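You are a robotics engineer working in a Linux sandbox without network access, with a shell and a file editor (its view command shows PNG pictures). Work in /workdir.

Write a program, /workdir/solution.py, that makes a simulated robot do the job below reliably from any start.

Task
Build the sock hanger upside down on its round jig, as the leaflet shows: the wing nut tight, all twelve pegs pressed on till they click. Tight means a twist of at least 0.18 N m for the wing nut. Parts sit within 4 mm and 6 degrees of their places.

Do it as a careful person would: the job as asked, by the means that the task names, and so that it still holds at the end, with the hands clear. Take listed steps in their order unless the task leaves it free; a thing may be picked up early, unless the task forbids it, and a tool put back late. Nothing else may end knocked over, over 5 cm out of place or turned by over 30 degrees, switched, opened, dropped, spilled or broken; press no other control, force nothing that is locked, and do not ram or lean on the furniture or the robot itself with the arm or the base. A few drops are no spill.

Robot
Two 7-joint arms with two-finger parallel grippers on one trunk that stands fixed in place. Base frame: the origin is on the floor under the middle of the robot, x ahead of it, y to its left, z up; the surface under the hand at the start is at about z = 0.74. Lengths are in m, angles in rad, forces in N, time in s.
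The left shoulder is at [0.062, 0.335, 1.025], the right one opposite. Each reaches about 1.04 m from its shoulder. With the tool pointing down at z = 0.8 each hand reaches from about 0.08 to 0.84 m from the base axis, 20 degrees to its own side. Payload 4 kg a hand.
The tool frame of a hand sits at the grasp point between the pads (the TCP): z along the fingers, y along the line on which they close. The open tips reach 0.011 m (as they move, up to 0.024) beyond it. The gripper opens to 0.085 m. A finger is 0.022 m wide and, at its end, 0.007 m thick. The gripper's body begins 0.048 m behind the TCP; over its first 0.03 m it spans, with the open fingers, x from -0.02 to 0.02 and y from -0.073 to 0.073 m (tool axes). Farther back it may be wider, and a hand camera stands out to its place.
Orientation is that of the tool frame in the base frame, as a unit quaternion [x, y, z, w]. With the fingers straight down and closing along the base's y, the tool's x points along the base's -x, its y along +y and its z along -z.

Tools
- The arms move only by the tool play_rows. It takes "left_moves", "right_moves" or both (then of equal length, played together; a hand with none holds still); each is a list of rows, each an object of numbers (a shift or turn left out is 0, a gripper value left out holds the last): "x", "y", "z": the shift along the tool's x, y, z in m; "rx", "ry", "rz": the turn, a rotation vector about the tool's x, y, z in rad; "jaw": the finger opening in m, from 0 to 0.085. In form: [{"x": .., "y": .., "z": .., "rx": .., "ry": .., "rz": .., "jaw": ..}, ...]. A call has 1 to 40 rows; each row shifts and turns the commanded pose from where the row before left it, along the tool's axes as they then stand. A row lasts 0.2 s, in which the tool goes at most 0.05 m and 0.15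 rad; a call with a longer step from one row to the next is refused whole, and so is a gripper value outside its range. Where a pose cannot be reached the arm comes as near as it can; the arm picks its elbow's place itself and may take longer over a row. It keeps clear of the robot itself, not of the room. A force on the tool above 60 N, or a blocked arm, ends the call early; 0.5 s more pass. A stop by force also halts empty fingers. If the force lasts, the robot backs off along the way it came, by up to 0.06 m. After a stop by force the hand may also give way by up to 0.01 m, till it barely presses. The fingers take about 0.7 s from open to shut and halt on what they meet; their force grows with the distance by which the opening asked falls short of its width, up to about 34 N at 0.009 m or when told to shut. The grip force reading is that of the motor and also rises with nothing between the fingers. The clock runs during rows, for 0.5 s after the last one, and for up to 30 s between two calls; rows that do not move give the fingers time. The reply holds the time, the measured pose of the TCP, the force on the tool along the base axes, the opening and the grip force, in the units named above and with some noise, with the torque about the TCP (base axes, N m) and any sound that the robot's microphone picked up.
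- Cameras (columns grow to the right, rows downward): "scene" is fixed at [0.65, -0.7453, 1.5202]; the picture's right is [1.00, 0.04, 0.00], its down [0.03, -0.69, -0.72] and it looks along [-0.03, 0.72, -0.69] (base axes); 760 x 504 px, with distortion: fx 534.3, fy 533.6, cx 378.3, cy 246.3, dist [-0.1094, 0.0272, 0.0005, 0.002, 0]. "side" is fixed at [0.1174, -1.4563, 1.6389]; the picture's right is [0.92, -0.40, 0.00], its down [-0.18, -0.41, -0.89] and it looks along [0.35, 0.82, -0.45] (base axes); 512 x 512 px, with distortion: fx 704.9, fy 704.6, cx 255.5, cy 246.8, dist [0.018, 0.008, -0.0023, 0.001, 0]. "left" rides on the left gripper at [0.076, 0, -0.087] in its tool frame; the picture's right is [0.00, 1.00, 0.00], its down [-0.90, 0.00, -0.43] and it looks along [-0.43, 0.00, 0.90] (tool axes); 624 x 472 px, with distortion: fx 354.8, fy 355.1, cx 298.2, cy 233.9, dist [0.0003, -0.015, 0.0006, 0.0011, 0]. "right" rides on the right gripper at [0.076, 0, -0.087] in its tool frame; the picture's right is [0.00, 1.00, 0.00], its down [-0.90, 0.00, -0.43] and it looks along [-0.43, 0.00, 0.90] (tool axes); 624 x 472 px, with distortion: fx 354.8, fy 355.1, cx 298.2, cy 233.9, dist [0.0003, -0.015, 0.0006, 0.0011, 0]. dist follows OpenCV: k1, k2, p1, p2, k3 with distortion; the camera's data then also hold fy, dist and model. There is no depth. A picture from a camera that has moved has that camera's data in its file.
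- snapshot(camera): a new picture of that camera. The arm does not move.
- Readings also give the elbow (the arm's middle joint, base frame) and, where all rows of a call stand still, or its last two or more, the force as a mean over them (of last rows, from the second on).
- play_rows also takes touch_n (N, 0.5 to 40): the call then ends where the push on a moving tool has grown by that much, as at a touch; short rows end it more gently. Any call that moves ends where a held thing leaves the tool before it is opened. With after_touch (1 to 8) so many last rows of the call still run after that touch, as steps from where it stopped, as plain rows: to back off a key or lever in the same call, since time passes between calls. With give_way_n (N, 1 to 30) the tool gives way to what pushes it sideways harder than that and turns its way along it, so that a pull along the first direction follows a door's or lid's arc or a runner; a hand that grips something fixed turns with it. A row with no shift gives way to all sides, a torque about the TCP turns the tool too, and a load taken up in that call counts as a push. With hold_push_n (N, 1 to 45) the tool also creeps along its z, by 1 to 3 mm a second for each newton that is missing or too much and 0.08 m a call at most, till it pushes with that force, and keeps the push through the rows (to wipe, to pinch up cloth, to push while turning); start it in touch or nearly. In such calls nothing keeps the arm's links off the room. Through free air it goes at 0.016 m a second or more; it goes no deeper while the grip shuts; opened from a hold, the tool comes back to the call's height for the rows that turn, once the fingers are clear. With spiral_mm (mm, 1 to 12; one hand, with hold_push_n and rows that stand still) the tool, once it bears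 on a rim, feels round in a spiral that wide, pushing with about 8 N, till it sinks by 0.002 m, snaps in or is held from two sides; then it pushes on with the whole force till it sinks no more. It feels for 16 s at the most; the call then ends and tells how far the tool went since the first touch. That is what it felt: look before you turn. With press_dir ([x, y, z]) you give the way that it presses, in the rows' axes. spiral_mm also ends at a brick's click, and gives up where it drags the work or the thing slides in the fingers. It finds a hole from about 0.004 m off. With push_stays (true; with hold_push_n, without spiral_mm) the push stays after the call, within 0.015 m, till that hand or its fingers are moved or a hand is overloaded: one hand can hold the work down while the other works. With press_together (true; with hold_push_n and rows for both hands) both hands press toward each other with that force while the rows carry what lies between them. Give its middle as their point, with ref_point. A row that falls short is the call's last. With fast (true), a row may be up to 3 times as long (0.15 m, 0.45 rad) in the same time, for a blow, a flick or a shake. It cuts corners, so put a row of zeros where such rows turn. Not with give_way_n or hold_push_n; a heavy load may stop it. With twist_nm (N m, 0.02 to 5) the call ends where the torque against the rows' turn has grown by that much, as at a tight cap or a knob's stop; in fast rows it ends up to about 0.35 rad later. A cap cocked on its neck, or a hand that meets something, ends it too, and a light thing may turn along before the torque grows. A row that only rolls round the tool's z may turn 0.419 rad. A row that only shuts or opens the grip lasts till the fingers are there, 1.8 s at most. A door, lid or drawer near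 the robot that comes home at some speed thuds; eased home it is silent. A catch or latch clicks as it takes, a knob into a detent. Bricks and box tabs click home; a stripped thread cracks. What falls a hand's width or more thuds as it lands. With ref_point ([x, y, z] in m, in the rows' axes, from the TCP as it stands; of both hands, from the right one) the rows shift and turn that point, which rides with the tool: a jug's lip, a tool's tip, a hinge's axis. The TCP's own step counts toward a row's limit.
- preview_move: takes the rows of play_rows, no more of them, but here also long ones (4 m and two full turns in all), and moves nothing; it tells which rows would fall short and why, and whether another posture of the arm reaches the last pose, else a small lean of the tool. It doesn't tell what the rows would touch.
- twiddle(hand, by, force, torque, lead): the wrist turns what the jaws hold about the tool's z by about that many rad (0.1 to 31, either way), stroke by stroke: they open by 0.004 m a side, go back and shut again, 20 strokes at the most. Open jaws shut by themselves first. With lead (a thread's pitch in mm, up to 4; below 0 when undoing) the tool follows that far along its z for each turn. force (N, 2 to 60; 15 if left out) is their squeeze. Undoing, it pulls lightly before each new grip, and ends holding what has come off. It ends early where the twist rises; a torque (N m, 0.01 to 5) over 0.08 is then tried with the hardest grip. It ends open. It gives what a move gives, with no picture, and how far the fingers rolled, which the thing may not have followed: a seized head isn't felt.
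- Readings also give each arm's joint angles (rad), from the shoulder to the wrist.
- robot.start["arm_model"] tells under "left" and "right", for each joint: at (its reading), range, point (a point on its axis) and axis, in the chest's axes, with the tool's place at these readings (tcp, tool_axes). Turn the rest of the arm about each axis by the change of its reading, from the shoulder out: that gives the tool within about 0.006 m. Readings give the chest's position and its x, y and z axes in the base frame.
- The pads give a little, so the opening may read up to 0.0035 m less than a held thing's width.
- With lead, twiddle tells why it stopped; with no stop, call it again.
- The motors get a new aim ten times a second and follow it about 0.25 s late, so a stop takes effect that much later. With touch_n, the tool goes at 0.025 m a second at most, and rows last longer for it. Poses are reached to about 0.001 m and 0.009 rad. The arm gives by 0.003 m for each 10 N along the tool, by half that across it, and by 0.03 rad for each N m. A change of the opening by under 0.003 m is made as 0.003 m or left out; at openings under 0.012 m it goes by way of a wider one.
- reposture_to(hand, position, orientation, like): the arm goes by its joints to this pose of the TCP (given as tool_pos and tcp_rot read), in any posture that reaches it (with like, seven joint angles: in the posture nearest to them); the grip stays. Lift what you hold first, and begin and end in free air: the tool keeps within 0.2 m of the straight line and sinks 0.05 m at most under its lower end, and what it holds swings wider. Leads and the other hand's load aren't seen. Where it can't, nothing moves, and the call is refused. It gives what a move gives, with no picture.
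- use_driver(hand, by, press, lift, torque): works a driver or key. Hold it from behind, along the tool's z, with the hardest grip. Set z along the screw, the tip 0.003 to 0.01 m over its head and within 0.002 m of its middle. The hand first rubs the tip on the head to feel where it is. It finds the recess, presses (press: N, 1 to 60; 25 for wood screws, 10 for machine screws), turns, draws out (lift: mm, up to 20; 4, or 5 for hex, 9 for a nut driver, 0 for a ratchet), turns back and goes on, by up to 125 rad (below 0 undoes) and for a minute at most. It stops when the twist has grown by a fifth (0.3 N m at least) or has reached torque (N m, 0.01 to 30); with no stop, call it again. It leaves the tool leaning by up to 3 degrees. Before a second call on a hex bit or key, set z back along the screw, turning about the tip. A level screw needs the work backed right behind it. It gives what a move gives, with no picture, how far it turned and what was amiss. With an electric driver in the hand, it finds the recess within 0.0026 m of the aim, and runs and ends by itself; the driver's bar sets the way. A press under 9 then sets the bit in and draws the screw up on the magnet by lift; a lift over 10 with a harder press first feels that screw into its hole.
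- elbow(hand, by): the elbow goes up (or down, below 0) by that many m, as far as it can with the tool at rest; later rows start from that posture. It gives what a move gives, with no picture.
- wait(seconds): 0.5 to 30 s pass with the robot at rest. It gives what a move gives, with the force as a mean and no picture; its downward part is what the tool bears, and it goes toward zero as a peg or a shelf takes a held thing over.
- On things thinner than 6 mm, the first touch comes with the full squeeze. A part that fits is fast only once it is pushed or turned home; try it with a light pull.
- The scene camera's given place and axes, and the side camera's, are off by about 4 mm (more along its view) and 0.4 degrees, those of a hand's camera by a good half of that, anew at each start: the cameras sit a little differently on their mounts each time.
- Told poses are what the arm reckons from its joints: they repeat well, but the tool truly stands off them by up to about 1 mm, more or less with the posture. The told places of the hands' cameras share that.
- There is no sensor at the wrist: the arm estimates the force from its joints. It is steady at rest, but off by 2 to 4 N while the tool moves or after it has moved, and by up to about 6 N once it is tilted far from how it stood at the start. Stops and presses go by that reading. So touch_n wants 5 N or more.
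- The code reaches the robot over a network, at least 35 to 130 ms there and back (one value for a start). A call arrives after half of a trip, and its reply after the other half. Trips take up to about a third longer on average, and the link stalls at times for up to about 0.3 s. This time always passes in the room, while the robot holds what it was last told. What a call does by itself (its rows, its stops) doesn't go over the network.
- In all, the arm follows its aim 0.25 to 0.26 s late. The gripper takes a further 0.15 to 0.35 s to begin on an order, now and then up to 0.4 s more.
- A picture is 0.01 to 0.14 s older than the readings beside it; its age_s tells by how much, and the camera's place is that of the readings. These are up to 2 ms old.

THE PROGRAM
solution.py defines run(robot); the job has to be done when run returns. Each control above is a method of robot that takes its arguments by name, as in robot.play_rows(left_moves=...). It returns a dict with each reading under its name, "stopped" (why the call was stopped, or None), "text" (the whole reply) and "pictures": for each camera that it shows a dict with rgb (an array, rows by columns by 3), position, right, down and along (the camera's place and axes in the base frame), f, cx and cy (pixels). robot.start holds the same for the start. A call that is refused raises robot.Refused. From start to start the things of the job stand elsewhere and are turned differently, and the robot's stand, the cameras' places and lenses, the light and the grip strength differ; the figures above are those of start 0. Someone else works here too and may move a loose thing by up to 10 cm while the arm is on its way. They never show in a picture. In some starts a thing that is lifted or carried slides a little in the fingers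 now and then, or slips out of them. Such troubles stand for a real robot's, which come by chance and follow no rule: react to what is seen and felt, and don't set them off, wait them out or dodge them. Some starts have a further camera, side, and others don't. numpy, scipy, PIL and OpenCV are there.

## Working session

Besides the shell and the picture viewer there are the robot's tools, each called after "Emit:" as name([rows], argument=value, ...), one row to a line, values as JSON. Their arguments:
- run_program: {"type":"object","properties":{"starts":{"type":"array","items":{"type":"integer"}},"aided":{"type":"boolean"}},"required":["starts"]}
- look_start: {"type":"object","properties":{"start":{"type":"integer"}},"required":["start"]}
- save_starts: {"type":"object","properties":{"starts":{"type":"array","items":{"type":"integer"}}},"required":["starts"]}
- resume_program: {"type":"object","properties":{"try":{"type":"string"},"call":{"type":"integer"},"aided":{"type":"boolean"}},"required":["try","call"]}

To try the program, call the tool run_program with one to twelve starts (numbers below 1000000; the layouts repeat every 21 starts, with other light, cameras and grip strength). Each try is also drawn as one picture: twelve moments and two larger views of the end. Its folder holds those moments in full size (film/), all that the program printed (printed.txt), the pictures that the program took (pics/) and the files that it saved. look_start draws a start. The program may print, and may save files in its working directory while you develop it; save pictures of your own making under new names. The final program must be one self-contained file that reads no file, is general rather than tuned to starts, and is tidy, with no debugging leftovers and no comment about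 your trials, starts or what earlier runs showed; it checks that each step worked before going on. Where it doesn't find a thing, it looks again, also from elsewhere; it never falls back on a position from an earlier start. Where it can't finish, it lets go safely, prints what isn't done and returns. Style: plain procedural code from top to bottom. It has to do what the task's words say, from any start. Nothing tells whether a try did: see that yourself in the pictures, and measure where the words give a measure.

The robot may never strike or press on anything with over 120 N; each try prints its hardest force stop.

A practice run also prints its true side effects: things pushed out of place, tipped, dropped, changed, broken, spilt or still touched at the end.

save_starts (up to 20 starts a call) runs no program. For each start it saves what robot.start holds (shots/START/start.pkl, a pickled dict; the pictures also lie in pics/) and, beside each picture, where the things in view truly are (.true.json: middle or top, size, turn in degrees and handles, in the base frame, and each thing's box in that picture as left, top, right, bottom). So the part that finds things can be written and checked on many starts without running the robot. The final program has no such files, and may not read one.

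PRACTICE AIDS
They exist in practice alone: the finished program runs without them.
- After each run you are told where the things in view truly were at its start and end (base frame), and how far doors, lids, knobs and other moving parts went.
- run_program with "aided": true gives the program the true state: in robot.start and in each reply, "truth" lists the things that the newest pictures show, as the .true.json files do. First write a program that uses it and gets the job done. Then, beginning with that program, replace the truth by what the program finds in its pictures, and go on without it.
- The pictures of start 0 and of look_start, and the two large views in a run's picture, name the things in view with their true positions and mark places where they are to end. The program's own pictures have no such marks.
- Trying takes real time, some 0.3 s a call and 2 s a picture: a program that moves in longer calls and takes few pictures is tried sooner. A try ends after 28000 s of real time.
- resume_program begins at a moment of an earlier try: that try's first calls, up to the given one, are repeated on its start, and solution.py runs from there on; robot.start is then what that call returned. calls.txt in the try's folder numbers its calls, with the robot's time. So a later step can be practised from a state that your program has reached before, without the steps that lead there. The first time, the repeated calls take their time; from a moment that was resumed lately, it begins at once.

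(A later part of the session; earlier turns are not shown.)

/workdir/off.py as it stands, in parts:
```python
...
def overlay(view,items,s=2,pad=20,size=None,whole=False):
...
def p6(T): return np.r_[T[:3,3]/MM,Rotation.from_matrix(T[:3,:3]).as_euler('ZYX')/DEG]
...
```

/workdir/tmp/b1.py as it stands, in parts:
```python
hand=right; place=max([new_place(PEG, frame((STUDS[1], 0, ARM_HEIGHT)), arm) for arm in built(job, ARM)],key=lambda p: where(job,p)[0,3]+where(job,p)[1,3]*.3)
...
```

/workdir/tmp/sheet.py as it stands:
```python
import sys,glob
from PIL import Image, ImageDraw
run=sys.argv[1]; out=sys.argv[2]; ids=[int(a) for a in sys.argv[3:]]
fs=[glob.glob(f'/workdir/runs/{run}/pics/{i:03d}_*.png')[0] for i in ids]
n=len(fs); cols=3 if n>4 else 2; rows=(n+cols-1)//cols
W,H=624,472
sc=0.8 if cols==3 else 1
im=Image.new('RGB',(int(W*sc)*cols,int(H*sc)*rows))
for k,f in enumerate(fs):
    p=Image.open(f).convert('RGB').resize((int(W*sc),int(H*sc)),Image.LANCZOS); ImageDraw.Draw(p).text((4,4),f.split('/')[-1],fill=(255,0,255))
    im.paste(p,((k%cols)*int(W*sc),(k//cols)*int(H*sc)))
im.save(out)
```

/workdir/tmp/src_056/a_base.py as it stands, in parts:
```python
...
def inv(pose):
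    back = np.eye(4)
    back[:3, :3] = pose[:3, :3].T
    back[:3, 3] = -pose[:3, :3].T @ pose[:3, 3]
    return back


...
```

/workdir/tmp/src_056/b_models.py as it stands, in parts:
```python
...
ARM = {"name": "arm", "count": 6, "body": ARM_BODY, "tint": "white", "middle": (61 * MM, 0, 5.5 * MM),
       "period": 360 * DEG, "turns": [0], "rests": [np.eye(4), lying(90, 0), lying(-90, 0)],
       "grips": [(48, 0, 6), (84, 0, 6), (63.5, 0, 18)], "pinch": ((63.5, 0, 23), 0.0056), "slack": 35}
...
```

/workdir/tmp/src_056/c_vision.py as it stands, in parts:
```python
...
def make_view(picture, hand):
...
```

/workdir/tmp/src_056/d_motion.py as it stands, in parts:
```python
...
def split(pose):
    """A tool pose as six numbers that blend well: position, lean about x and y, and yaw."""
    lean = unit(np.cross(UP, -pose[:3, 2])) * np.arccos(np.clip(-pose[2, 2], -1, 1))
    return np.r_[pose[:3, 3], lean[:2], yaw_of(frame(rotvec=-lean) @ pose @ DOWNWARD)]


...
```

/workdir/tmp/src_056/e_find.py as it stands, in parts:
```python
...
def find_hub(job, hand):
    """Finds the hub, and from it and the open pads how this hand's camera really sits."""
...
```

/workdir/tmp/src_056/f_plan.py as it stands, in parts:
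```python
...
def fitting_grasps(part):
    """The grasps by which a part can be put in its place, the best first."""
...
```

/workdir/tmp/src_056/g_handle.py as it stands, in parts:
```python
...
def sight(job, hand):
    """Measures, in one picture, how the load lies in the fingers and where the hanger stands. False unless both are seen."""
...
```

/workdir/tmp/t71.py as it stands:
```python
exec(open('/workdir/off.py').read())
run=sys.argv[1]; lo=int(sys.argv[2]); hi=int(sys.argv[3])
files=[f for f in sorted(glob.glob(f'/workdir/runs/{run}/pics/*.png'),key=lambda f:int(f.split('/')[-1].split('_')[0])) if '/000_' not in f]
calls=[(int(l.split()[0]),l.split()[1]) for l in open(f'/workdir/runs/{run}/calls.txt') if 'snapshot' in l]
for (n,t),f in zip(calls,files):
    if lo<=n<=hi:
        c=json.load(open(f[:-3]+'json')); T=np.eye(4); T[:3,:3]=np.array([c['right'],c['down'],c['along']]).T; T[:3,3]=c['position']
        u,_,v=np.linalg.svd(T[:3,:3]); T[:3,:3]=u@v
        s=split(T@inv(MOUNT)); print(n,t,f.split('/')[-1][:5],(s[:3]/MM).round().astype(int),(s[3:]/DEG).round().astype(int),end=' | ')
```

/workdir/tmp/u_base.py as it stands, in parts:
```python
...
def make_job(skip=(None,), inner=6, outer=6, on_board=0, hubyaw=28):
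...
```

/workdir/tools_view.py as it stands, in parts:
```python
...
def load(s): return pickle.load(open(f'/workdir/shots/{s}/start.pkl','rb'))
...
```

View /workdir/runs/056_start154/film.png

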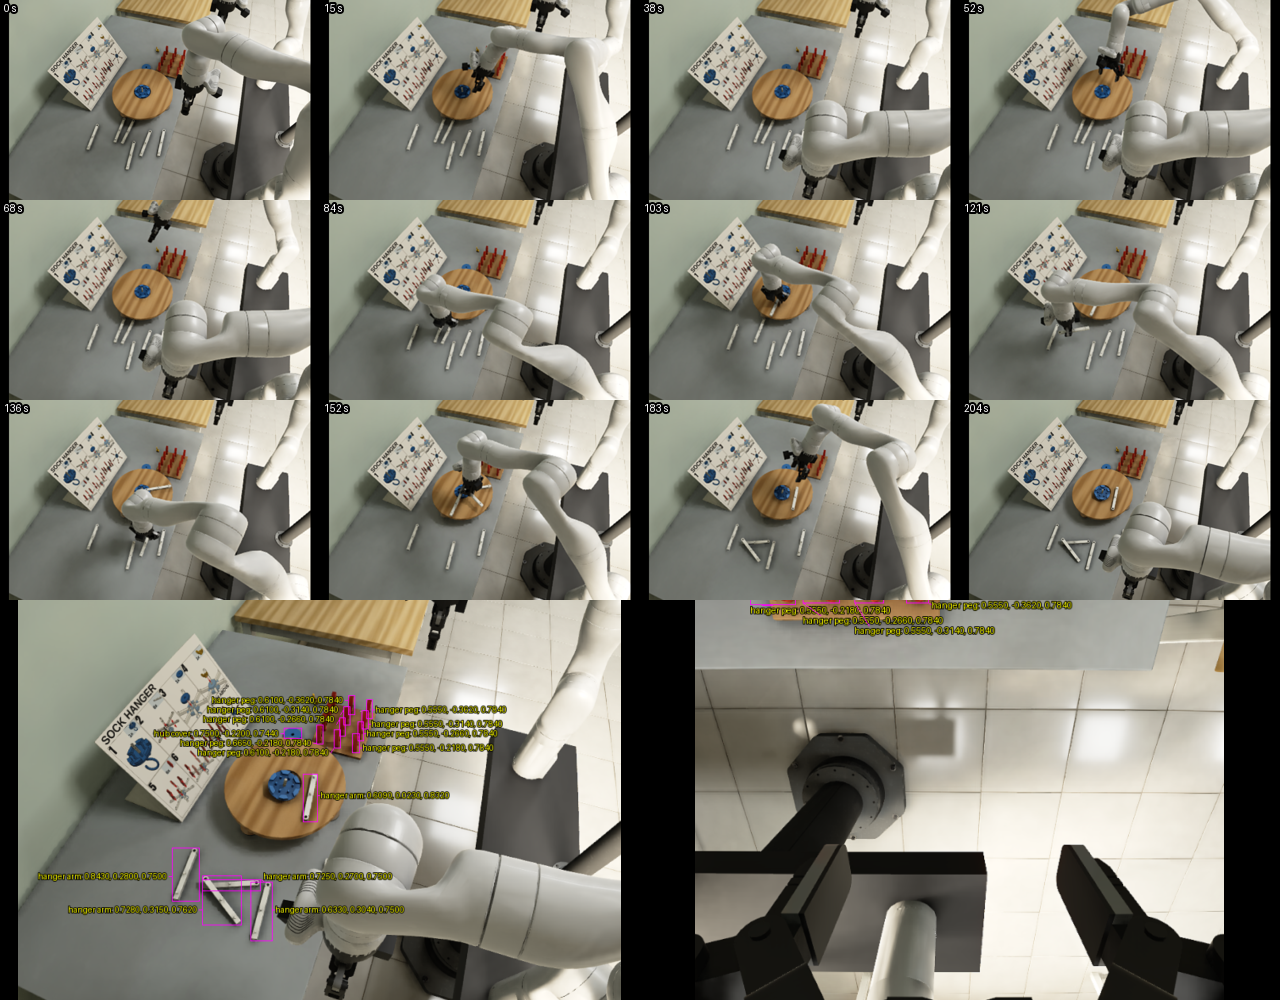

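```bash
cd /workdir && python tmp/t71.py 056_start154 28 110
```

```text
28 69.8 037_r [ 736 -351  951] [  23  -21 -171] | 31 84.0 042_l [690 187 817] [-5  0 87] | 40 97.2 053_l [684  67 895] [-5  0 90] | 42 98.8 055_l [684  66 866] [-5  0 90] | 44 100.4 057_l [685  65 865] [-5  0 90] | 46 102.1 059_l [684  65 851] [-5  0 90] | 49 104.5 063_l [685  68 881] [-5  0 90] | 51 107.1 065_l [732 194 817] [-5  0 93] | 60 123.4 076_l [624 -37 893] [   2   -4 -151] | 62 125.3 078_l [627 -33 866] [   3   -4 -150] | 64 126.9 080_l [627 -34 865] [   2   -4 -151] | 66 128.6 083_l [627 -34 850] [   2   -4 -151] | 69 131.1 086_l [626 -34 880] [   2   -4 -151] | 71 136.2 089_l [585 216 818] [-5  0 90] | 80 151.6 100_l [625  32 895] [ -3  -4 149] | 82 154.2 102_l [624  32 857] [-12 -22 152] | 84 155.8 104_l [622  33 857] [-13 -22 150] | 86 157.3 106_l [622  34 856] [-14 -22 150] | 88 158.9 108_l [622  34 856] [-14 -22 150] | 90 160.5 111_l [622  34 856] [-13 -22 150] | 92 162.1 113_l [622  34 856] [-13 -21 150] | 100 177.9 122_l [679  69 953] [-22  -1  92] | 102 183.4 125_l [624 -39 951] [  11  -19 -148] | 104 187.2 127_l [621  31 952] [-10 -19 152] | 106 192.1 129_l [667  69 951] [-17  13  52] | 108 199.9 132_l [617 -28 952] [  21   -6 -108] | 
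```

```bash
cd /workdir && python tmp/sheet.py 056_start154 tmp/s154.png 76 100 102 104 113 122 && python -c "
from PIL import Image; im=Image.open('/workdir/tmp/s154.png'); print(im.size)"
```

```text
(1497, 754)
```

View /workdir/tmp/s154.png

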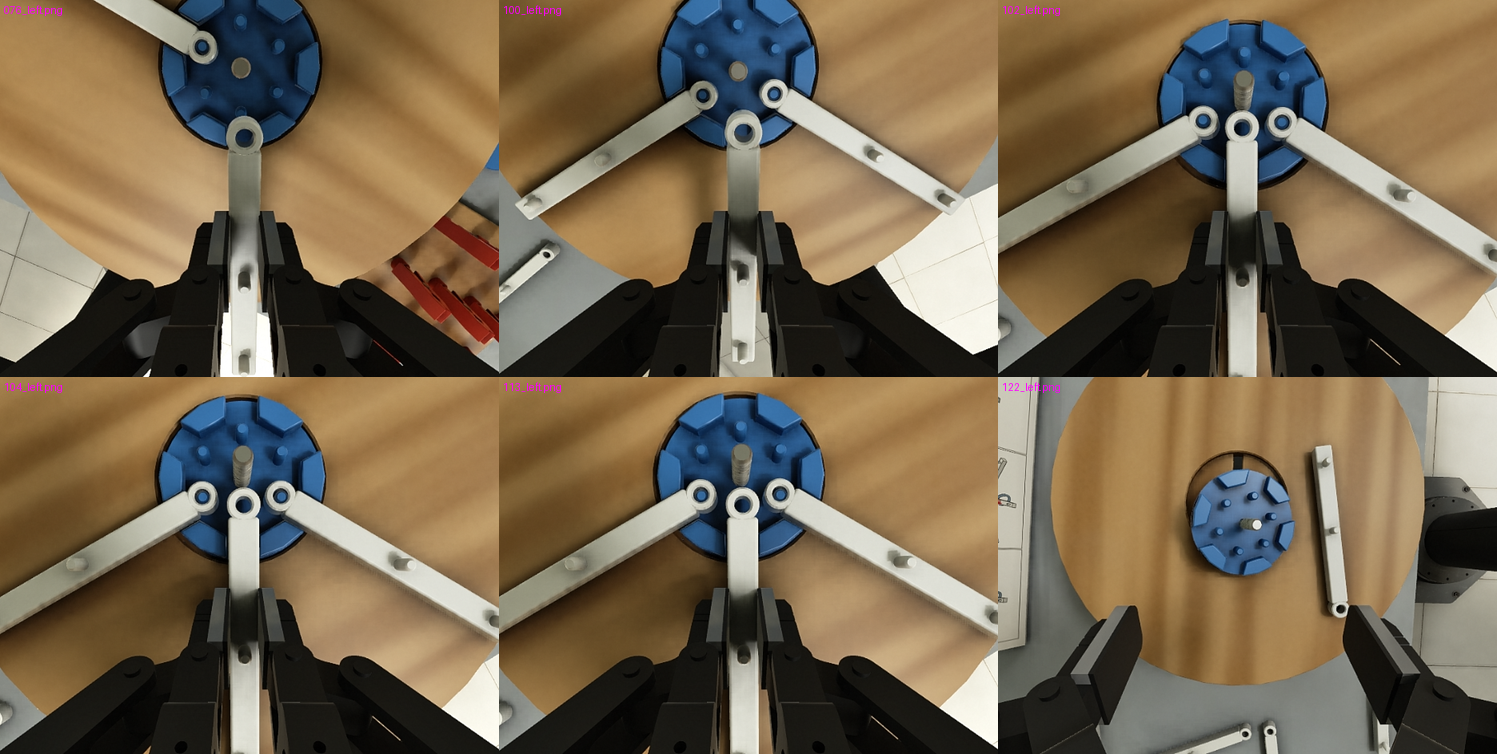

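```bash
cd /workdir && cat > tmp/t82.py <<'EOF'
exec(open('/workdir/tmp/u_base.py').read())
from PIL import Image
run='056_start154'
def pic(i):
    f=glob.glob(f'/workdir/runs/{run}/pics/{i:03d}_*.png')[0]
    c=json.load(open(f[:-3]+'json')); c['rgb']=np.array(Image.open(f).convert('RGB')); return c
ids=sorted(int(f.split('/')[-1].split('_')[0]) for f in glob.glob(f'/workdir/runs/{run}/pics/*_left.png'))[1:]
job,arms=make_job(inner=0,outer=0); hand=job['left']; hand['opening']=0.085
it=iter(ids)
def look_from(*a,**k): return make_view(pic(next(it)),hand)
job=dict(job,built=[]); del job['hub']; find_hub(job,hand); print(p6(job['hub']))
hand['opening']=0.0128
_l=locate
def locate(views,part,pose,spread,others=(),pivot=None,**k):
    o,s=_l(views,part,pose,spread,others,pivot,**k)
    print('   ',p6(inv(pivot)@o@inv(views[0]['tool']@inv(G))@pivot).round(1),round(s,2)); return o,s
hold=fitting_grasps(ARM)[0]; G=hold['grasp']; ims=[]
for seq in ((53,),(76,),(100,102,104,113)):
    hand['load']=dict(hold,part=ARM)
    for i in seq:
        print(i); v=make_view(pic(i),hand); v['raw']=pic(i)['rgb']
        def look(job,hand): hand['pose']=v['tool']; return v
        sight(job,hand); print('  ->',p6(v['tool']@inv(hand['load']['grasp'])).round(1))
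        if i in (76,100): ims.append(overlay(v,[(ARM,v['tool']@inv(hand['load']['grasp']),[])],size=700,pad=30))
        if i==100: ims.append(overlay(v,[(ARM,v['tool']@inv(G),[])],size=700,pad=30))
Image.fromarray(np.concatenate([im[:690] for im in ims],1)).save('/workdir/tmp/s154b.png')
EOF
python tmp/t82.py
```

```text
[684.36  -1.5  823.21  29.86   0.     0.  ]
53
    [-2.3  0.2 -0.1 -0.1  0.2  0. ] 0.8
  -> [683.6  20.1 867.9  89.8   0.4  -0.1]
76
    [ 0.8  0.1  0.   0.2 -0.  -0. ] 0.36
    [-3.   0.3  2.4 -0.3  6.5  0. ] 0.6
    [ 10.5   0.5  -6.4   4.  -73.8  -3.5] 0.29
    [ 0.1  0.2  0.  -0.3  6.7 -0. ] 0.32
    [  5.6  -0.2  -9.8   3.2 -52.2  -2.2] 0.03
    [-2.8  0.3  4.7 -0.4  8.9  0. ] 0.54
    [-2.8  0.3  4.7 -0.4  8.9  0. ] 0.56
  -> [ 667.3  -12.5  865.6 -150.9    0.     0.1]
100
    [-0.3  0.1  0.1 -0.2  0.2  0. ] 0.5
    [-1.4  0.2  2.3 -0.3  5.5  0. ] 0.73
    [-1.4  0.1  2.2 -0.3  5.6  0. ] 0.74
    [-1.4  0.2  2.1 -0.3  5.3 -0. ] 0.77
    [  0.   -1.3 -13.9   1.8 -19.8  -0.6] 0.83
    [-1.3  0.2  7.1 -0.4  9.6  0. ] 0.73
    [-1.3  0.2  7.1 -0.4  9.6  0. ] 0.71
  -> [661.   10.2 865.6 147.4 -20.    0.8]
102
    [  1.9  -0.4 -13.6   0.5 -20.    0.3] 0.93
  -> [669.5   7.8 844.5 151.2   0.1  -0.6]
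104
    [  2.   -0.3 -13.3  -0.  -19.9   0.6] 1.0
  -> [667.4   7.2 844.5 150.    0.6  -0.1]
113
    [  2.   -0.2 -13.   -0.2 -19.9   0.7] 1.0
  -> [667.    7.9 843.6 149.8   0.3  -0. ]
```

View /workdir/tmp/s154b.png

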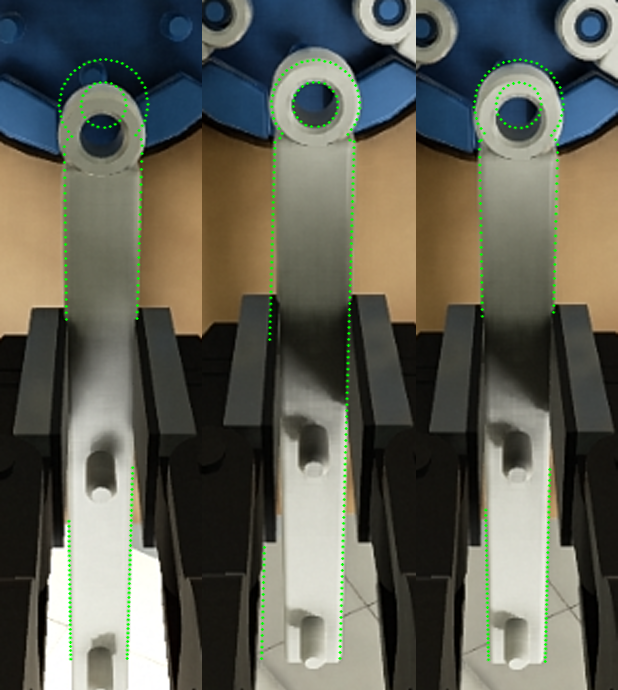

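```bash
cd /workdir && cat > solution.py <<'EOF'
def run(robot):
    r = robot.wait(seconds=0.5)
    print({k: r[k] for k in ("left_tool_pos", "left_force", "left_opening", "left_finger_force")})
    t = robot.snapshot(camera="left").get("truth")
    t = t["things"] if isinstance(t, dict) else t
    print([(x["name"], x["centre"], x["yaw"], x["tilt"], x["foot_top_z"]) for x in t if x["centre"][2] > 0.8])
EOF
```

```text
(no output)
```

Emit:
resume_program(try="056_start154", call=79, aided=true)

```text
start 154: the program ran to its end; ended at 153 s after 2 calls; force stops 0; side effects: sd arm2 is still touched; picture: runs/057_start154/film.png
truly, at the start (base frame, m): hanger arm middle [0.518, 0.2, 0.75], turned 96.0 degrees; hanger arm middle [0.587, 0.227, 0.75], turned 90.0 degrees; hanger arm middle [0.633, 0.304, 0.75], turned 98.0 degrees; hanger arm middle [0.69, 0.199, 0.75], turned 87.0 degrees; hanger arm middle [0.732, 0.205, 0.75], turned 93.0 degrees; hanger arm middle [0.843, 0.28, 0.75], turned 96.0 degrees; hub cover middle [0.75, -0.22, 0.744], turned -110.0 degrees; hanger peg middle [0.555, -0.218, 0.784], turned -90.0 degrees; hanger peg middle [0.555, -0.266, 0.784], turned -90.0 degrees; hanger peg middle [0.555, -0.314, 0.784], turned -90.0 degrees; hanger peg middle [0.555, -0.362, 0.784], turned -90.0 degrees; hanger peg middle [0.61, -0.218, 0.784], turned -90.0 degrees; hanger peg middle [0.61, -0.266, 0.784], turned -90.0 degrees; hanger peg middle [0.61, -0.314, 0.784], turned -90.0 degrees; hanger peg middle [0.61, -0.362, 0.784], turned -90.0 degrees; hanger peg middle [0.665, -0.218, 0.784], turned -90.0 degrees
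truly, at the end (base frame, m): hanger arm middle [0.518, 0.2, 0.75], turned 96.0 degrees; hanger arm middle [0.613, 0.041, 0.874], turned 149.0 degrees; hanger arm middle [0.633, 0.304, 0.75], turned 98.0 degrees; hanger arm middle [0.685, 0.082, 0.832], turned 90.0 degrees; hanger arm middle [0.614, -0.04, 0.832], turned -151.0 degrees; hanger arm middle [0.843, 0.28, 0.75], turned 96.0 degrees; hub cover middle [0.75, -0.22, 0.744], turned -110.0 degrees; hanger peg middle [0.555, -0.218, 0.784], turned -90.0 degrees; hanger peg middle [0.555, -0.266, 0.784], turned -90.0 degrees; hanger peg middle [0.555, -0.314, 0.784], turned -90.0 degrees; hanger peg middle [0.555, -0.362, 0.784], turned -90.0 degrees; hanger peg middle [0.61, -0.218, 0.784], turned -90.0 degrees; hanger peg middle [0.61, -0.266, 0.784], turned -90.0 degrees; hanger peg middle [0.61, -0.314, 0.784], turned -90.0 degrees; hanger peg middle [0.61, -0.362, 0.784], turned -90.0 degrees; hanger peg middle [0.665, -0.218, 0.784], turned -90.0 degrees
{'left_tool_pos': [0.625, 0.0335, 0.8944], 'left_force': [0.3, 1.4, 1.3], 'left_opening': 0.0128, 'left_finger_force': 32.2}
[('hanger arm', [0.613, 0.041, 0.874], 149.0, 3, [0.86, 0.888]), ('hanger arm', [0.685, 0.082, 0.832], 90.0, 0, [0.822, 0.843]), ('hanger arm', [0.614, -0.04, 0.832], -151.0, 0, [0.822, 0.843])]
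```

Emit:
resume_program(try="056_start154", call=92, aided=true)

```text
start 154: the program ran to its end; ended at 163 s after 2 calls; force stops 0; side effects: sd arm2 is still touched; picture: runs/058_start154/film.png
truly, at the start (base frame, m): hanger arm middle [0.518, 0.2, 0.75], turned 96.0 degrees; hanger arm middle [0.587, 0.227, 0.75], turned 90.0 degrees; hanger arm middle [0.633, 0.304, 0.75], turned 98.0 degrees; hanger arm middle [0.69, 0.199, 0.75], turned 87.0 degrees; hanger arm middle [0.732, 0.205, 0.75], turned 93.0 degrees; hanger arm middle [0.843, 0.28, 0.75], turned 96.0 degrees; hub cover middle [0.75, -0.22, 0.744], turned -110.0 degrees; hanger peg middle [0.555, -0.218, 0.784], turned -90.0 degrees; hanger peg middle [0.555, -0.266, 0.784], turned -90.0 degrees; hanger peg middle [0.555, -0.314, 0.784], turned -90.0 degrees; hanger peg middle [0.555, -0.362, 0.784], turned -90.0 degrees; hanger peg middle [0.61, -0.218, 0.784], turned -90.0 degrees; hanger peg middle [0.61, -0.266, 0.784], turned -90.0 degrees; hanger peg middle [0.61, -0.314, 0.784], turned -90.0 degrees; hanger peg middle [0.61, -0.362, 0.784], turned -90.0 degrees; hanger peg middle [0.665, -0.218, 0.784], turned -90.0 degrees
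truly, at the end (base frame, m): hanger arm middle [0.518, 0.2, 0.75], turned 96.0 degrees; hanger arm middle [0.616, 0.039, 0.839], turned 150.0 degrees; hanger arm middle [0.633, 0.304, 0.75], turned 98.0 degrees; hanger arm middle [0.685, 0.082, 0.832], turned 90.0 degrees; hanger arm middle [0.613, -0.041, 0.832], turned -150.0 degrees; hanger arm middle [0.843, 0.28, 0.75], turned 96.0 degrees; hub cover middle [0.75, -0.22, 0.744], turned -110.0 degrees; hanger peg middle [0.555, -0.218, 0.784], turned -90.0 degrees; hanger peg middle [0.555, -0.266, 0.784], turned -90.0 degrees; hanger peg middle [0.555, -0.314, 0.784], turned -90.0 degrees; hanger peg middle [0.555, -0.362, 0.784], turned -90.0 degrees; hanger peg middle [0.61, -0.218, 0.784], turned -90.0 degrees; hanger peg middle [0.61, -0.266, 0.784], turned -90.0 degrees; hanger peg middle [0.61, -0.314, 0.784], turned -90.0 degrees; hanger peg middle [0.61, -0.362, 0.784], turned -90.0 degrees; hanger peg middle [0.665, -0.218, 0.784], turned -90.0 degrees
{'left_tool_pos': [0.6218, 0.0356, 0.8559], 'left_force': [3.4, -3.2, 34.7], 'left_opening': 0.0128, 'left_finger_force': 32.2}
[('hanger arm', [0.616, 0.039, 0.839], 150.0, 5, [0.822, 0.855]), ('hanger arm', [0.685, 0.082, 0.832], 90.0, 0, [0.822, 0.843]), ('hanger arm', [0.613, -0.041, 0.832], -150.0, 0, [0.822, 0.843])]
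```

```bash
cd /workdir && cp tmp/solution_056.py solution.py
```

```text
(no output)
```

```bash
cd /workdir && cmp solution.py tmp/solution_056.py && echo same && wc -l src/*.py && cat src/g_handle.py
```

```text
same
  163 src/a_base.py
  143 src/b_models.py
  229 src/c_vision.py
  191 src/d_motion.py
  235 src/e_find.py
  242 src/f_plan.py
  190 src/g_handle.py
  292 src/h_job.py
   92 src/z_debug.py
 1777 total


# ---------------------------------------------------------------- taking and carrying parts

FIRMLY_HELD = (0.8, 0.4, 0.4, 0.5, 0.4, 0.5)
SLID = (4, 0.3, 4, 0.4, 8, 0.6)
SLIDING_WAY = np.array([(0.0, 1.0)])  # a part that slides between the pads moves up or down in the picture
TOUCH = 14


def let_go(job, hand):
    set_jaw(job, hand, hand["load"]["opening"])
    hand["load"] = None
    move(job, hand, within_reach(hand, backed_off(job, hand["pose"], 0.03)))


def still_holds(job, hand):
    """Whether the load is still between the fingers; if not, the hand opens and counts as empty."""
    load = hand["load"]
    if load and (abs(hand["opening"] - load["width"]) > load["give"] or hand["opening"] < 1.5 * MM):
        note_loss(job, hand["pose"][:3, 3])
        let_go(job, hand)
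    return bool(hand["load"])


def pick_up(job, hand, thing, hold, margin):
    """Looks at the thing from close by, goes down round it, grips and lifts it. False if the hand ends empty."""
    travel(job, hand, backed_off(job, thing["pose"] @ hold["grasp"]), hold["opening"])
    path = look_again(job, hand, thing) and way_out(job, hand, thing, hold, FULL_REACH, margin - MM)
    tool = thing["pose"] @ hold["grasp"]
    if path:
        job["loose"] = without(job["loose"], thing)
        hand["load"] = dict(hold, part=thing["part"])
        move(job, hand, tool @ frame((0, 0, -0.035)))
        move(job, hand, tool @ frame((0, 0, -0.004)), touch_n=TOUCH)
        if length(hand["pose"][:3, 3] - tool[:3, 3]) > 7 * MM:
            note_loss(job, middle_of(thing))
            let_go(job, hand)
    if hand["load"]:
        move(job, hand, tool)
        hand["load"]["grasp"] = hold["grasp"] @ frame((inv(tool) @ hand["pose"])[:3, 3] * (1, 0, 1))
        set_jaw(job, hand, 0.0)
    if still_holds(job, hand):
        move(job, hand, *path, step=0.025)
    if not still_holds(job, hand):
        job["tried"].append(tool)
    return bool(hand["load"])


def spare_height(job, pose, load):
    """How far the hand and its load could come down from this pose and still pass over what stands near."""
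    points = apply(pose, np.r_[hand_shape(load["width"])["dots"], apply(inv(load["grasp"]), load["part"]["body"]["dots"])])
    spare = points[:, 2].min() - job["table"] - 0.02
    for body, place in obstacles(job):
        corners = apply(place, body["corners"])
        middle = (corners.min(0) + corners.max(0))[:2] / 2
        near = length(points[:, :2] - middle) < length(corners[:, :2] - middle).max() + 0.02
        spare = min(spare, points[near, 2].min(initial=np.inf) - corners[:, 2].max())
    return spare - 0.015


def carry(job, hand, goal):
    """Takes the load to above the goal, no higher than it has to go, so that it cannot fall far. False if it is lost."""
    poses = way_across(job, hand, goal)
    level = max(goal[2, 3], *(pose[2, 3] - spare_height(job, pose, hand["load"]) for pose in poses))
    move(job, hand, *(raised(pose, min(level - pose[2, 3], 0)) for pose in poses))
    if still_holds(job, hand) and turn_wrist_back(job, hand):
        move(job, hand, *way_across(job, hand, goal))
    return still_holds(job, hand)


def carry_to_jig(job, hand, goal):
    """Takes the load well away from the table's edge, turns it there beside the jig, and takes it over the rim."""
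    here, gate = hand["pose"][:3, 3], beside_jig(job, hand, 0.04, 0.26)
    inland = np.array([max(here[0], gate[0]), here[1], job["table"]])
    gate = np.array([inland[0], max(here[1], gate[1], key=abs), job["table"]])
    stops = [frame(inland - here) @ hand["pose"], frame(gate - goal[:3, 3]) @ goal] if off_centre(job, here) > JIG_RADIUS else []
    return all(carry(job, hand, stop) for stop in stops + [goal])


def put_down(job, hand, spot, in_doubt=False):
    """Lowers the load onto a spot till it touches the table, and lets go. Unless surely upright, it is looked for afresh."""
    tool = spot["pose"] @ hand["load"]["grasp"]
    if carry(job, hand, tool):
        move(job, hand, raised(tool, 0.015))
    if still_holds(job, hand):
        move(job, hand, raised(tool, -1.5 * MM), touch_n=TOUCH)
    if still_holds(job, hand):
        let_go(job, hand)
        job["loose"].append(spot)
        if in_doubt or not is_upright(spot["pose"], 2 * DEG):
            note_loss(job, middle_of(spot), spot)


def give_back(job, hand):
    """Puts a load that cannot be fitted as it is held back on the table, so that it can be taken afresh."""
    load = hand["load"]
    spots = list(free_spots(job, hand, load["part"], righted(hand["pose"] @ inv(load["grasp"])), 0.02, range(0, 360, 45)))
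    spot = next((spot for spot in spots if way_out(job, hand, spot, load, EASY_REACH, 0.01)), spots[0])
    put_down(job, hand, spot, in_doubt=True)


def drag(job, hand, thing, tool, pull):
    """Presses the shut fingertips down, behind a thing or on it, and draws it along."""
    expected = middle_of(thing)
    travel(job, hand, backed_off(job, tool), 0.0)
    if look_again(job, hand, thing) and length(middle_of(thing) - expected) < 5 * MM:
        move(job, hand, raised(tool, 2 * MM), touch_n=TOUCH)
        push = {"hold_push_n": 8, "press_dir": (-tool[2, :3]).tolist()}
        play(job, hand, [{"x": 0.0}] * 8 + rows_through(tool, [frame(pull) @ tool], 0.005), **push)
        move(job, hand, backed_off(job, hand["pose"]))
        note_loss(job, expected + pull, thing)
    job["tried"].append(tool)


def work_on(job, hand, things, places):
    """Picks one of the things up for one of the places, which it gives; failing that, makes one easier to take.

    Gives None if the hand ends empty, and False if there is nothing that it can do.
    """
    for margin in (3 * MM, MM):
        for thing, place in itertools.product(things, places):
            if hold := plan_fitting(job, hand, thing, place, margin):
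                return place if pick_up(job, hand, thing, hold, margin) else None
        for thing in things:
            if plan := plan_shift(job, hand, thing, places[0], margin):
                return put_down(job, hand, plan[1]) if pick_up(job, hand, thing, plan[0], margin) else None
    for thing in things:
        if plan := plan_drag(job, hand, thing):
            return drag(job, hand, thing, *plan)
    return False


def fetch(job, hand, places):
    """Picks up a part for one of the places and gives that place; None if this hand cannot get one."""
    part, dead_ends = places[0]["part"], 0
    for _ in range(12):
        if job["lost at"] is not None:
            hunt(job, hand, part)
        things = sorted(loose(job, part), key=lambda thing: off_centre(job, middle_of(thing)))
        outcome = work_on(job, hand, [thing for thing in things if on_jig(job, thing)], places)
        if outcome is False:
            outcome = work_on(job, hand, [thing for thing in things if not on_jig(job, thing)], places)
        if outcome:
            return outcome
        if outcome is False and dead_ends:
            break
        if outcome is False:
            dead_ends += 1
            note_loss(job, middle_of(things[0]) if things else job["hub"][:3, 3], things[0] if things else None)
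    return None


def sight(job, hand):
    """Measures, in one picture, how the load lies in the fingers and where the hanger stands. False unless both are seen."""
    view, load = look(job, hand), hand["load"]
    expected, pivot = view["tool"] @ inv(load["grasp"]), view["tool"] @ frame(load["contact"])
    held, share = locate([view], load["part"], expected, FIRMLY_HELD, pivot=pivot, widths=(6, 3, 2, 2), ways=SLIDING_WAY)
    if share < (0.5 if load["part"] is PEG else 0.7):
        seeds = [pivot @ frame(rotvec=(0, turn * DEG, 0)) @ inv(pivot) @ expected for turn in (0, -12, 12)]
        slid, slid_share = max((locate([view], load["part"], seed, SLID, pivot=pivot, widths=widths, ways=SLIDING_WAY)
                                for seed in seeds for widths in ((10, 6, 3, 2, 2), (30, 16, 8, 4, 2, 2))), key=best_fit)
        if slid_share > max(0.7, share + 0.2):
            held, share = slid, slid_share
    if share > 0.25:
        load["grasp"] = inv(held) @ view["tool"]
    return follow_hub(job, view, [(load["part"]["body"], held)]).max() > 0.35 and share > 0.25


def off_place(job, hand, place):
    """How the load stands off its place: sideways, in height and in angle."""
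    relative = inv(where(job, place)) @ hand["pose"] @ inv(hand["load"]["grasp"])
    return length(relative[:2, 3]), relative[2, 3], length(rotvec_of(relative))


def line_up(job, hand, place, height):
    """Brings the load to this height straight over its place. False if that fails; the load may then be lost."""
    def goal():
        return raised(where(job, place), height) @ hand["load"]["grasp"]

    if not carry_to_jig(job, hand, raised(goal(), 0.02)):
        return False
    for attempt in range(7):
        if not (still_holds(job, hand) and sight(job, hand) and reaches(job, hand, goal(), None, FULL_REACH + 8 * MM)):
            return False
        aside, above, angle = off_place(job, hand, place)
        if aside < (0.3 + 0.2 * attempt) * MM and abs(above - height) < 2 * MM and angle < 1.5 * DEG:
            return True
        move(job, hand, raised(goal(), hand["pose"][2, 3] - goal()[2, 3]), goal(), step=0.015)
    return False
```

```bash
cd /workdir && cat src/h_job.py
```

```text
# ---------------------------------------------------------------- the steps of the leaflet

NUT_SEAT = ARM_HEIGHT + COVER_HEIGHT
THREAD = 7.5 * MM
WING_CLEARANCE = 0.056
TWIST = 0.35
EASE = 0.45
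ON_BOLT = (1.5, 1.5, 1.5, 0.3, 0.3, 10)
ON_STUD = (1, 1, 1, 1, 1, 8)
GIVE_WAY = 0.6 * MM  # for each newton of side force on a peg


def is_in_place(job, hand, place):
    """Whether the part that the hand has just let go is seen in its place; in doubt, it looks from elsewhere too."""
    part = place["part"]
    for swing in (None, -60, 60):
        view = look(job, hand) if swing is None else look_from(job, hand, where(job, place)[:3, 3], 0.2, swing * DEG)
        follow_hub(job, view, [(part["body"], where(job, place))])
        pose, share = locate([view], part, where(job, place), (1, 1, 1, 1, 1, 3), screening(built_bodies(job)))
        off = inv(where(job, place)) @ pose
        if share > 0.35 and length(off[:3, 3]) < 3.5 * MM and length(rotvec_of(off)[:2]) < 4 * DEG:
            return True
    note_loss(job, where(job, place)[:3, 3])
    return False


def lower_into(job, hand, place):
    """Lowers the load over a pin or the bolt till it rests in its place, and lets go there."""
    top = ARM_HEIGHT if place["part"] is ARM else BOLT_TOP
    for _ in range(3):
        if not line_up(job, hand, place, top - place["seat"][2, 3] + 4 * MM):
            return False
        move(job, hand, raised(where(job, place), -MM) @ hand["load"]["grasp"], touch_n=TOUCH)
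        if not still_holds(job, hand):
            return False
        sight(job, hand)
        aside, above, angle = off_place(job, hand, place)
        if aside < 2.5 * MM and above < 4 * MM and angle < 6 * DEG:
            let_go(job, hand)
            return True
    return False


def lay_in(job, hand, place):
    return lower_into(job, hand, place) and is_in_place(job, hand, place)


def nudge(job, hand, pose, holds):
    """Closes the fingers on a part that stands askew, pushes it gently to this pose, and opens them again."""
    for hold in [hold for hold in holds if reaches(job, hand, pose @ hold["grasp"], None, EASY_REACH)][:1]:
        tool = pose @ hold["grasp"]
        travel(job, hand, raised(tool, 0.025), hold["opening"])
        if not move(job, hand, tool, touch_n=TOUCH)["stopped"]:
            set_jaw(job, hand, hold["width"] - 1.8 * MM)
            move(job, hand, tool, step=0.003, touch_n=TOUCH)
            set_jaw(job, hand, hold["opening"])


def straighten_arms(job, hand):
    """Turning the nut turns the hub a little under the arms; nudges them back in line, first one way and then the other.

    The whole hanger gives way within its play in the jig, so each nudge goes as much further as the last fell short.
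    """
    holds = [grasp_at((98, 0, 6), 3, 0.0128, 0.05, yaw, pitch) for pitch in (-5, -15, -25, -35) for yaw in (0, 180)]
    look_over(job, hand)
    for sense in (1, -1):
        aims = {}
        for _ in range(5):
            askew = [(k, arm) for k, arm in enumerate(built(job, ARM)) if sense * yaw_of(arm["play"]) > 1.5 * DEG]
            if not askew:
                break
            for k, arm in askew:
                aim = aims.get(k, where(job, arm)) @ spin(-yaw_of(arm["play"]))
                aims[k] = where(job, arm) @ spin(np.clip(yaw_of(inv(where(job, arm)) @ aim), -9 * DEG, 9 * DEG))
                nudge(job, hand, aims[k], holds)
            look_over(job, hand)


def tighten(job, hand, idle):
    """Turns on in small steps till the twist, read at rest, stays well above the one asked for."""
    twists = [idle]
    while min(twists[-2:]) < idle + TWIST and len(twists) < 12:
        twists.append(play(job, hand, [{"rz": 0.1}] + [{"x": 0.0}] * 4)[hand["name"] + "_moment"][2])
    return min(twists[-2:]) >= idle + TWIST


def find_on_bolt(job, hand, nut):
    """The pose of the nut, last seen at this one, on the bolt; in doubt, the hand looks from elsewhere too. None if it is not there."""
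    for swing in (None, -60, 60, 0):
        view = look(job, hand) if swing is None else look_from(job, hand, nut[:3, 3], 0.17, swing * DEG)
        follow_hub(job, view, [(NUT["body"], nut)])
        seeds = [frame(np.r_[centre[:2, 3], nut[2, 3]], (0, 0, yaw_of(nut) + turn * DEG))
                 for centre in (nut, job["hub"]) for turn in ((0, -25, 25) if swing is None else range(0, 180, 20))]
        pose, share = max((locate([view], NUT, seed, ON_BOLT) for seed in seeds), key=best_fit)
        if share > GOOD_FIT and off_centre(job, pose[:3, 3]) < 5 * MM:
            return pose
    return None


def screw_on(job, hand, place):
    """Sets the nut on the bolt and turns it, half a turn at a time, till it is tight.

    Each stroke turns about a point halfway back to where the hub stood, so that the hub does not wander in the jig.
    When the nut first bears on the cover, it is eased a little while the arms are set straight.
    """
    home, grip_height = job["hub"][:3, 3], hand["load"]["grasp"][2, 3]
    start_yaw = bearing(hand, hand_pose(home, 0)) + 1.5 * np.pi
    place["seat"] = frame((NUT_SEAT + THREAD) * UP)
    place["seat"] = place["seat"] @ spin(start_yaw - split(where(job, place) @ hand["load"]["grasp"])[5])
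    if not lower_into(job, hand, place) and hand["load"]:
        return False
    nut, idle_twists, straight, tight = where(job, place), [], False, False
    for _ in range(30):
        set_jaw(job, hand, WING_CLEARANCE)
        nut = find_on_bolt(job, hand, nut)
        if nut is None:
            note_loss(job, home if job["lost at"] is None else job["lost at"])
            return False
        height = nut[2, 3] - home[2] - NUT_SEAT
        if tight and height > 3 * MM:
            raise Stuck("the wing nut jams above the cover")
        if tight:
            place["seat"] = frame(NUT_SEAT * UP) @ spin(yaw_of(nut) - yaw_of(job["hub"]))
            return True
        yaw = nearest_turn(yaw_of(nut), start_yaw, np.pi)
        grip = hand_pose(np.r_[(nut[:2, 3] + home[:2]) / 2, nut[2, 3] + grip_height], yaw)
        if length(hand["pose"][:3, 3] - grip[:3, 3]) > 0.04:
            travel(job, hand, raised(grip, 0.02), WING_CLEARANCE)
        roll(job, hand, wound_yaw(hand) - yaw)
        move(job, hand, grip)
        set_jaw(job, hand, 0.0)
        push = {"hold_push_n": 5} if height > THREAD - 1.5 * MM else {}
        reply = roll(job, hand, yaw - start_yaw + np.pi, twist_nm=0.35, **push)
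        if not reply["stopped"]:
            idle_twists.append(reply[hand["name"] + "_moment"][2])
        elif straight:
            tight = tighten(job, hand, np.median(idle_twists or [0.1]))
        elif height < 3.5 * MM:
            roll(job, hand, -EASE)
            set_jaw(job, hand, WING_CLEARANCE)
            grip, straight = hand["pose"], True
            straighten_arms(job, hand)
            travel(job, hand, frame((job["hub"] - grip)[:3, 3] * (1, 1, 0)) @ grip, WING_CLEARANCE)
        nut = frame(nut[:3, 3], (0, 0, wound_yaw(hand)))
    raise Stuck("the wing nut does not run down its thread")


def clicked(job):
    return "snap" in job["heard"] or "click" in job["heard"]


def press(job, hand, place, shift):
    """Presses the held peg down in steps, this far beside its place, till it clicks; then eases off.

    The arm bends under the push, so each step also sets the peg upright again and gives way to the side force.
    """
    start, aim, idle = hand["pose"], hand["pose"], hand["force"]
    steps = [shift - off_place(job, hand, place)[1] * UP] + [-0.005 * UP] * 16
    for step in steps:
        foot = frame((aim @ inv(hand["load"]["grasp"]))[:3, 3])
        righting = foot @ frame(rotvec=rotvec_of(start @ inv(hand["pose"])) * (1, 1, 0)) @ inv(foot)
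        goal = frame(step + GIVE_WAY * (hand["force"] - idle) * (1, 1, 0)) @ righting @ aim
        stopped = play(job, hand, rows_through(aim, [goal], 0.004) + [{"x": 0.0}] * 2)["stopped"]
        aim = hand["pose"] if stopped else goal
        aside, above, _ = off_place(job, hand, place)
        if stopped or clicked(job) or hand["force"][2] - idle[2] > 52 or (aside > 6 * MM and above > 6 * MM) or above < -8 * MM:
            break
    play(job, hand, rows_through(aim, [hand["pose"]], 0.01) + [{"x": 0.0}] * 2)


def press_on(job, hand, place):
    """Presses the held peg on its stud till it clicks, and lets go. Where it does not, it tries a little to each side."""
    job["heard"] = ""
    for x, y in [(0, 0), (0, 0), (1.5, 0), (-1.5, 0), (0, 1.5), (0, -1.5)]:
        if not line_up(job, hand, place, STUD_TOP - ARM_HEIGHT + 0.01):
            return False
        press(job, hand, place, np.array([x, y, 0]) * MM)
        if clicked(job):
            let_go(job, hand)
            return is_in_place(job, hand, place)
        move(job, hand, raised(hand["pose"], 0.02), step=0.004)
        if not still_holds(job, hand):
            return False
    return False


def pegs_askew(job, hand, arm):
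    """Looks down on an arm and gives those of its pegs that are not seen in line with it."""
    view = look_from(job, hand, apply(where(job, arm), (np.mean(STUDS), 0, 0)), 0.24)
    follow_hub(job, view)
    askew = []
    for peg in [peg for peg in built(job, PEG) if peg["on"] is arm]:
        pose, share = max((locate([view], PEG, where(job, peg) @ spin(turn * DEG), ON_STUD, screening(built_bodies(job, peg)))
                           for turn in (0, -15, 15, -30, 30)), key=best_fit)
        if share < 0.35 or abs(yaw_of(inv(where(job, peg)) @ pose)) > 3 * DEG:
            askew.append(peg)
    return askew


def straighten_pegs(job, hand):
    """A peg can swivel on its stud after it has clicked; a squeeze on its flanks sets it in line again."""
    for arm in built(job, ARM):
        for _ in range(4):
            askew = pegs_askew(job, hand, arm)
            if not askew:
                break
            for peg in askew:
                nudge(job, hand, where(job, peg), fitting_grasps(PEG))
        else:
            print("Not done: a peg could not be set in line with its arm.")


def fill(job, places, put_in):
    """Fetches a part for each of the places, the farthest first, and puts it in."""
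    part, changes = places[0]["part"], 0
    for _ in range(len(places) + 8):
        hand = job["hand"]
        places.sort(key=lambda place: -length(apply(where(job, place), part["middle"]) - hand["shoulder"]))
        place = fetch(job, hand, places)
        if not place:
            if changes == 2:
                raise Stuck(f"no further {part['name']} was found where it can be picked up")
            change_hands(job)
            changes += 1
            continue
        easiest = min(like_poses(job, place), key=lambda pose: stretch(hand, pose @ hand["load"]["grasp"]))
        place["seat"] = inv(where(job, place["on"])) @ easiest
        if put_in(job, hand, place):
            job["built"].append(place)
            places = without(places, place)
        else:
            if hand["load"]:
                give_back(job, hand)
            look_over(job, hand)
        if not places:
            return
    raise Stuck(f"the next {part['name']} does not go into its place")


def work_with(job, name):
    if job["hand"] is not job[name]:
        change_hands(job)
    return job["hand"]


def build(job):
    for name, parts in (("left", [ARM]), ("right", [PEG, COVER, NUT])):
        find_hub(job, work_with(job, name))
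        survey(job, job["hand"], parts)
    job["board"] = [(BOARD_PATCH, frame(peg["pose"][:3, 3])) for peg in loose(job, PEG) if bottom_of(peg) > job["table"] + 5 * MM]
    work_with(job, "left")
    fill(job, [new_place(ARM, spin(k * 60 * DEG) @ frame((PIN_RADIUS, 0, 0))) for k in range(6)], lay_in)
    work_with(job, "right")
    fill(job, [new_place(COVER, frame(ARM_HEIGHT * UP))], lay_in)
    work_with(job, "right")
    fill(job, [new_place(NUT, frame((NUT_SEAT + THREAD) * UP))], screw_on)
    straighten_arms(job, work_with(job, "right"))
    if any(abs(yaw_of(arm["play"])) > 3.5 * DEG for arm in built(job, ARM)):
        print("Not done: an arm could not be set straight on the hub.")
    job["ceiling"] = job["hub"][2, 3] + ARM_HEIGHT + PEG_HEIGHT + 0.008
    for stud in STUDS:
        work_with(job, "right")
        fill(job, [new_place(PEG, frame((stud, 0, ARM_HEIGHT)), arm) for arm in built(job, ARM)], press_on)
    straighten_pegs(job, work_with(job, "right"))


def new_job(robot):
    job = {"robot": robot, "table": 0.74, "ceiling": 0.9, "loose": [], "built": [], "board": [], "heard": "",
           "lost at": None, "tried": []}
    for name in ("left", "right"):
        model = robot.start["arm_model"][name]
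        job[name] = {"name": name, "load": None, "mount error": np.eye(4), "model": model,
                     "shoulder": np.array(robot.start["chest position"]) + np.array(model["point"][0]) * (1, 1, 0),
                     "roll sense": -np.sign(np.dot(model["axis"][6], model["tool_axes"][2]))}
    job["hand"] = job["left"]
    take_readings(job, robot.start)
    return job


def run(robot):
    job = new_job(robot)
    try:
        build(job)
    except (Stuck, robot.Refused) as trouble:
        undone = [f"{part['count'] - len(built(job, part))} x {part['name']}"
                  for part in (ARM, COVER, NUT, PEG) if len(built(job, part)) < part["count"]]
        print(f"Stopped, because {trouble}. Not fitted: {', '.join(undone)}.")
        if still_holds(job, job["hand"]):
            give_back(job, job["hand"])
    park(job, job["hand"])
```

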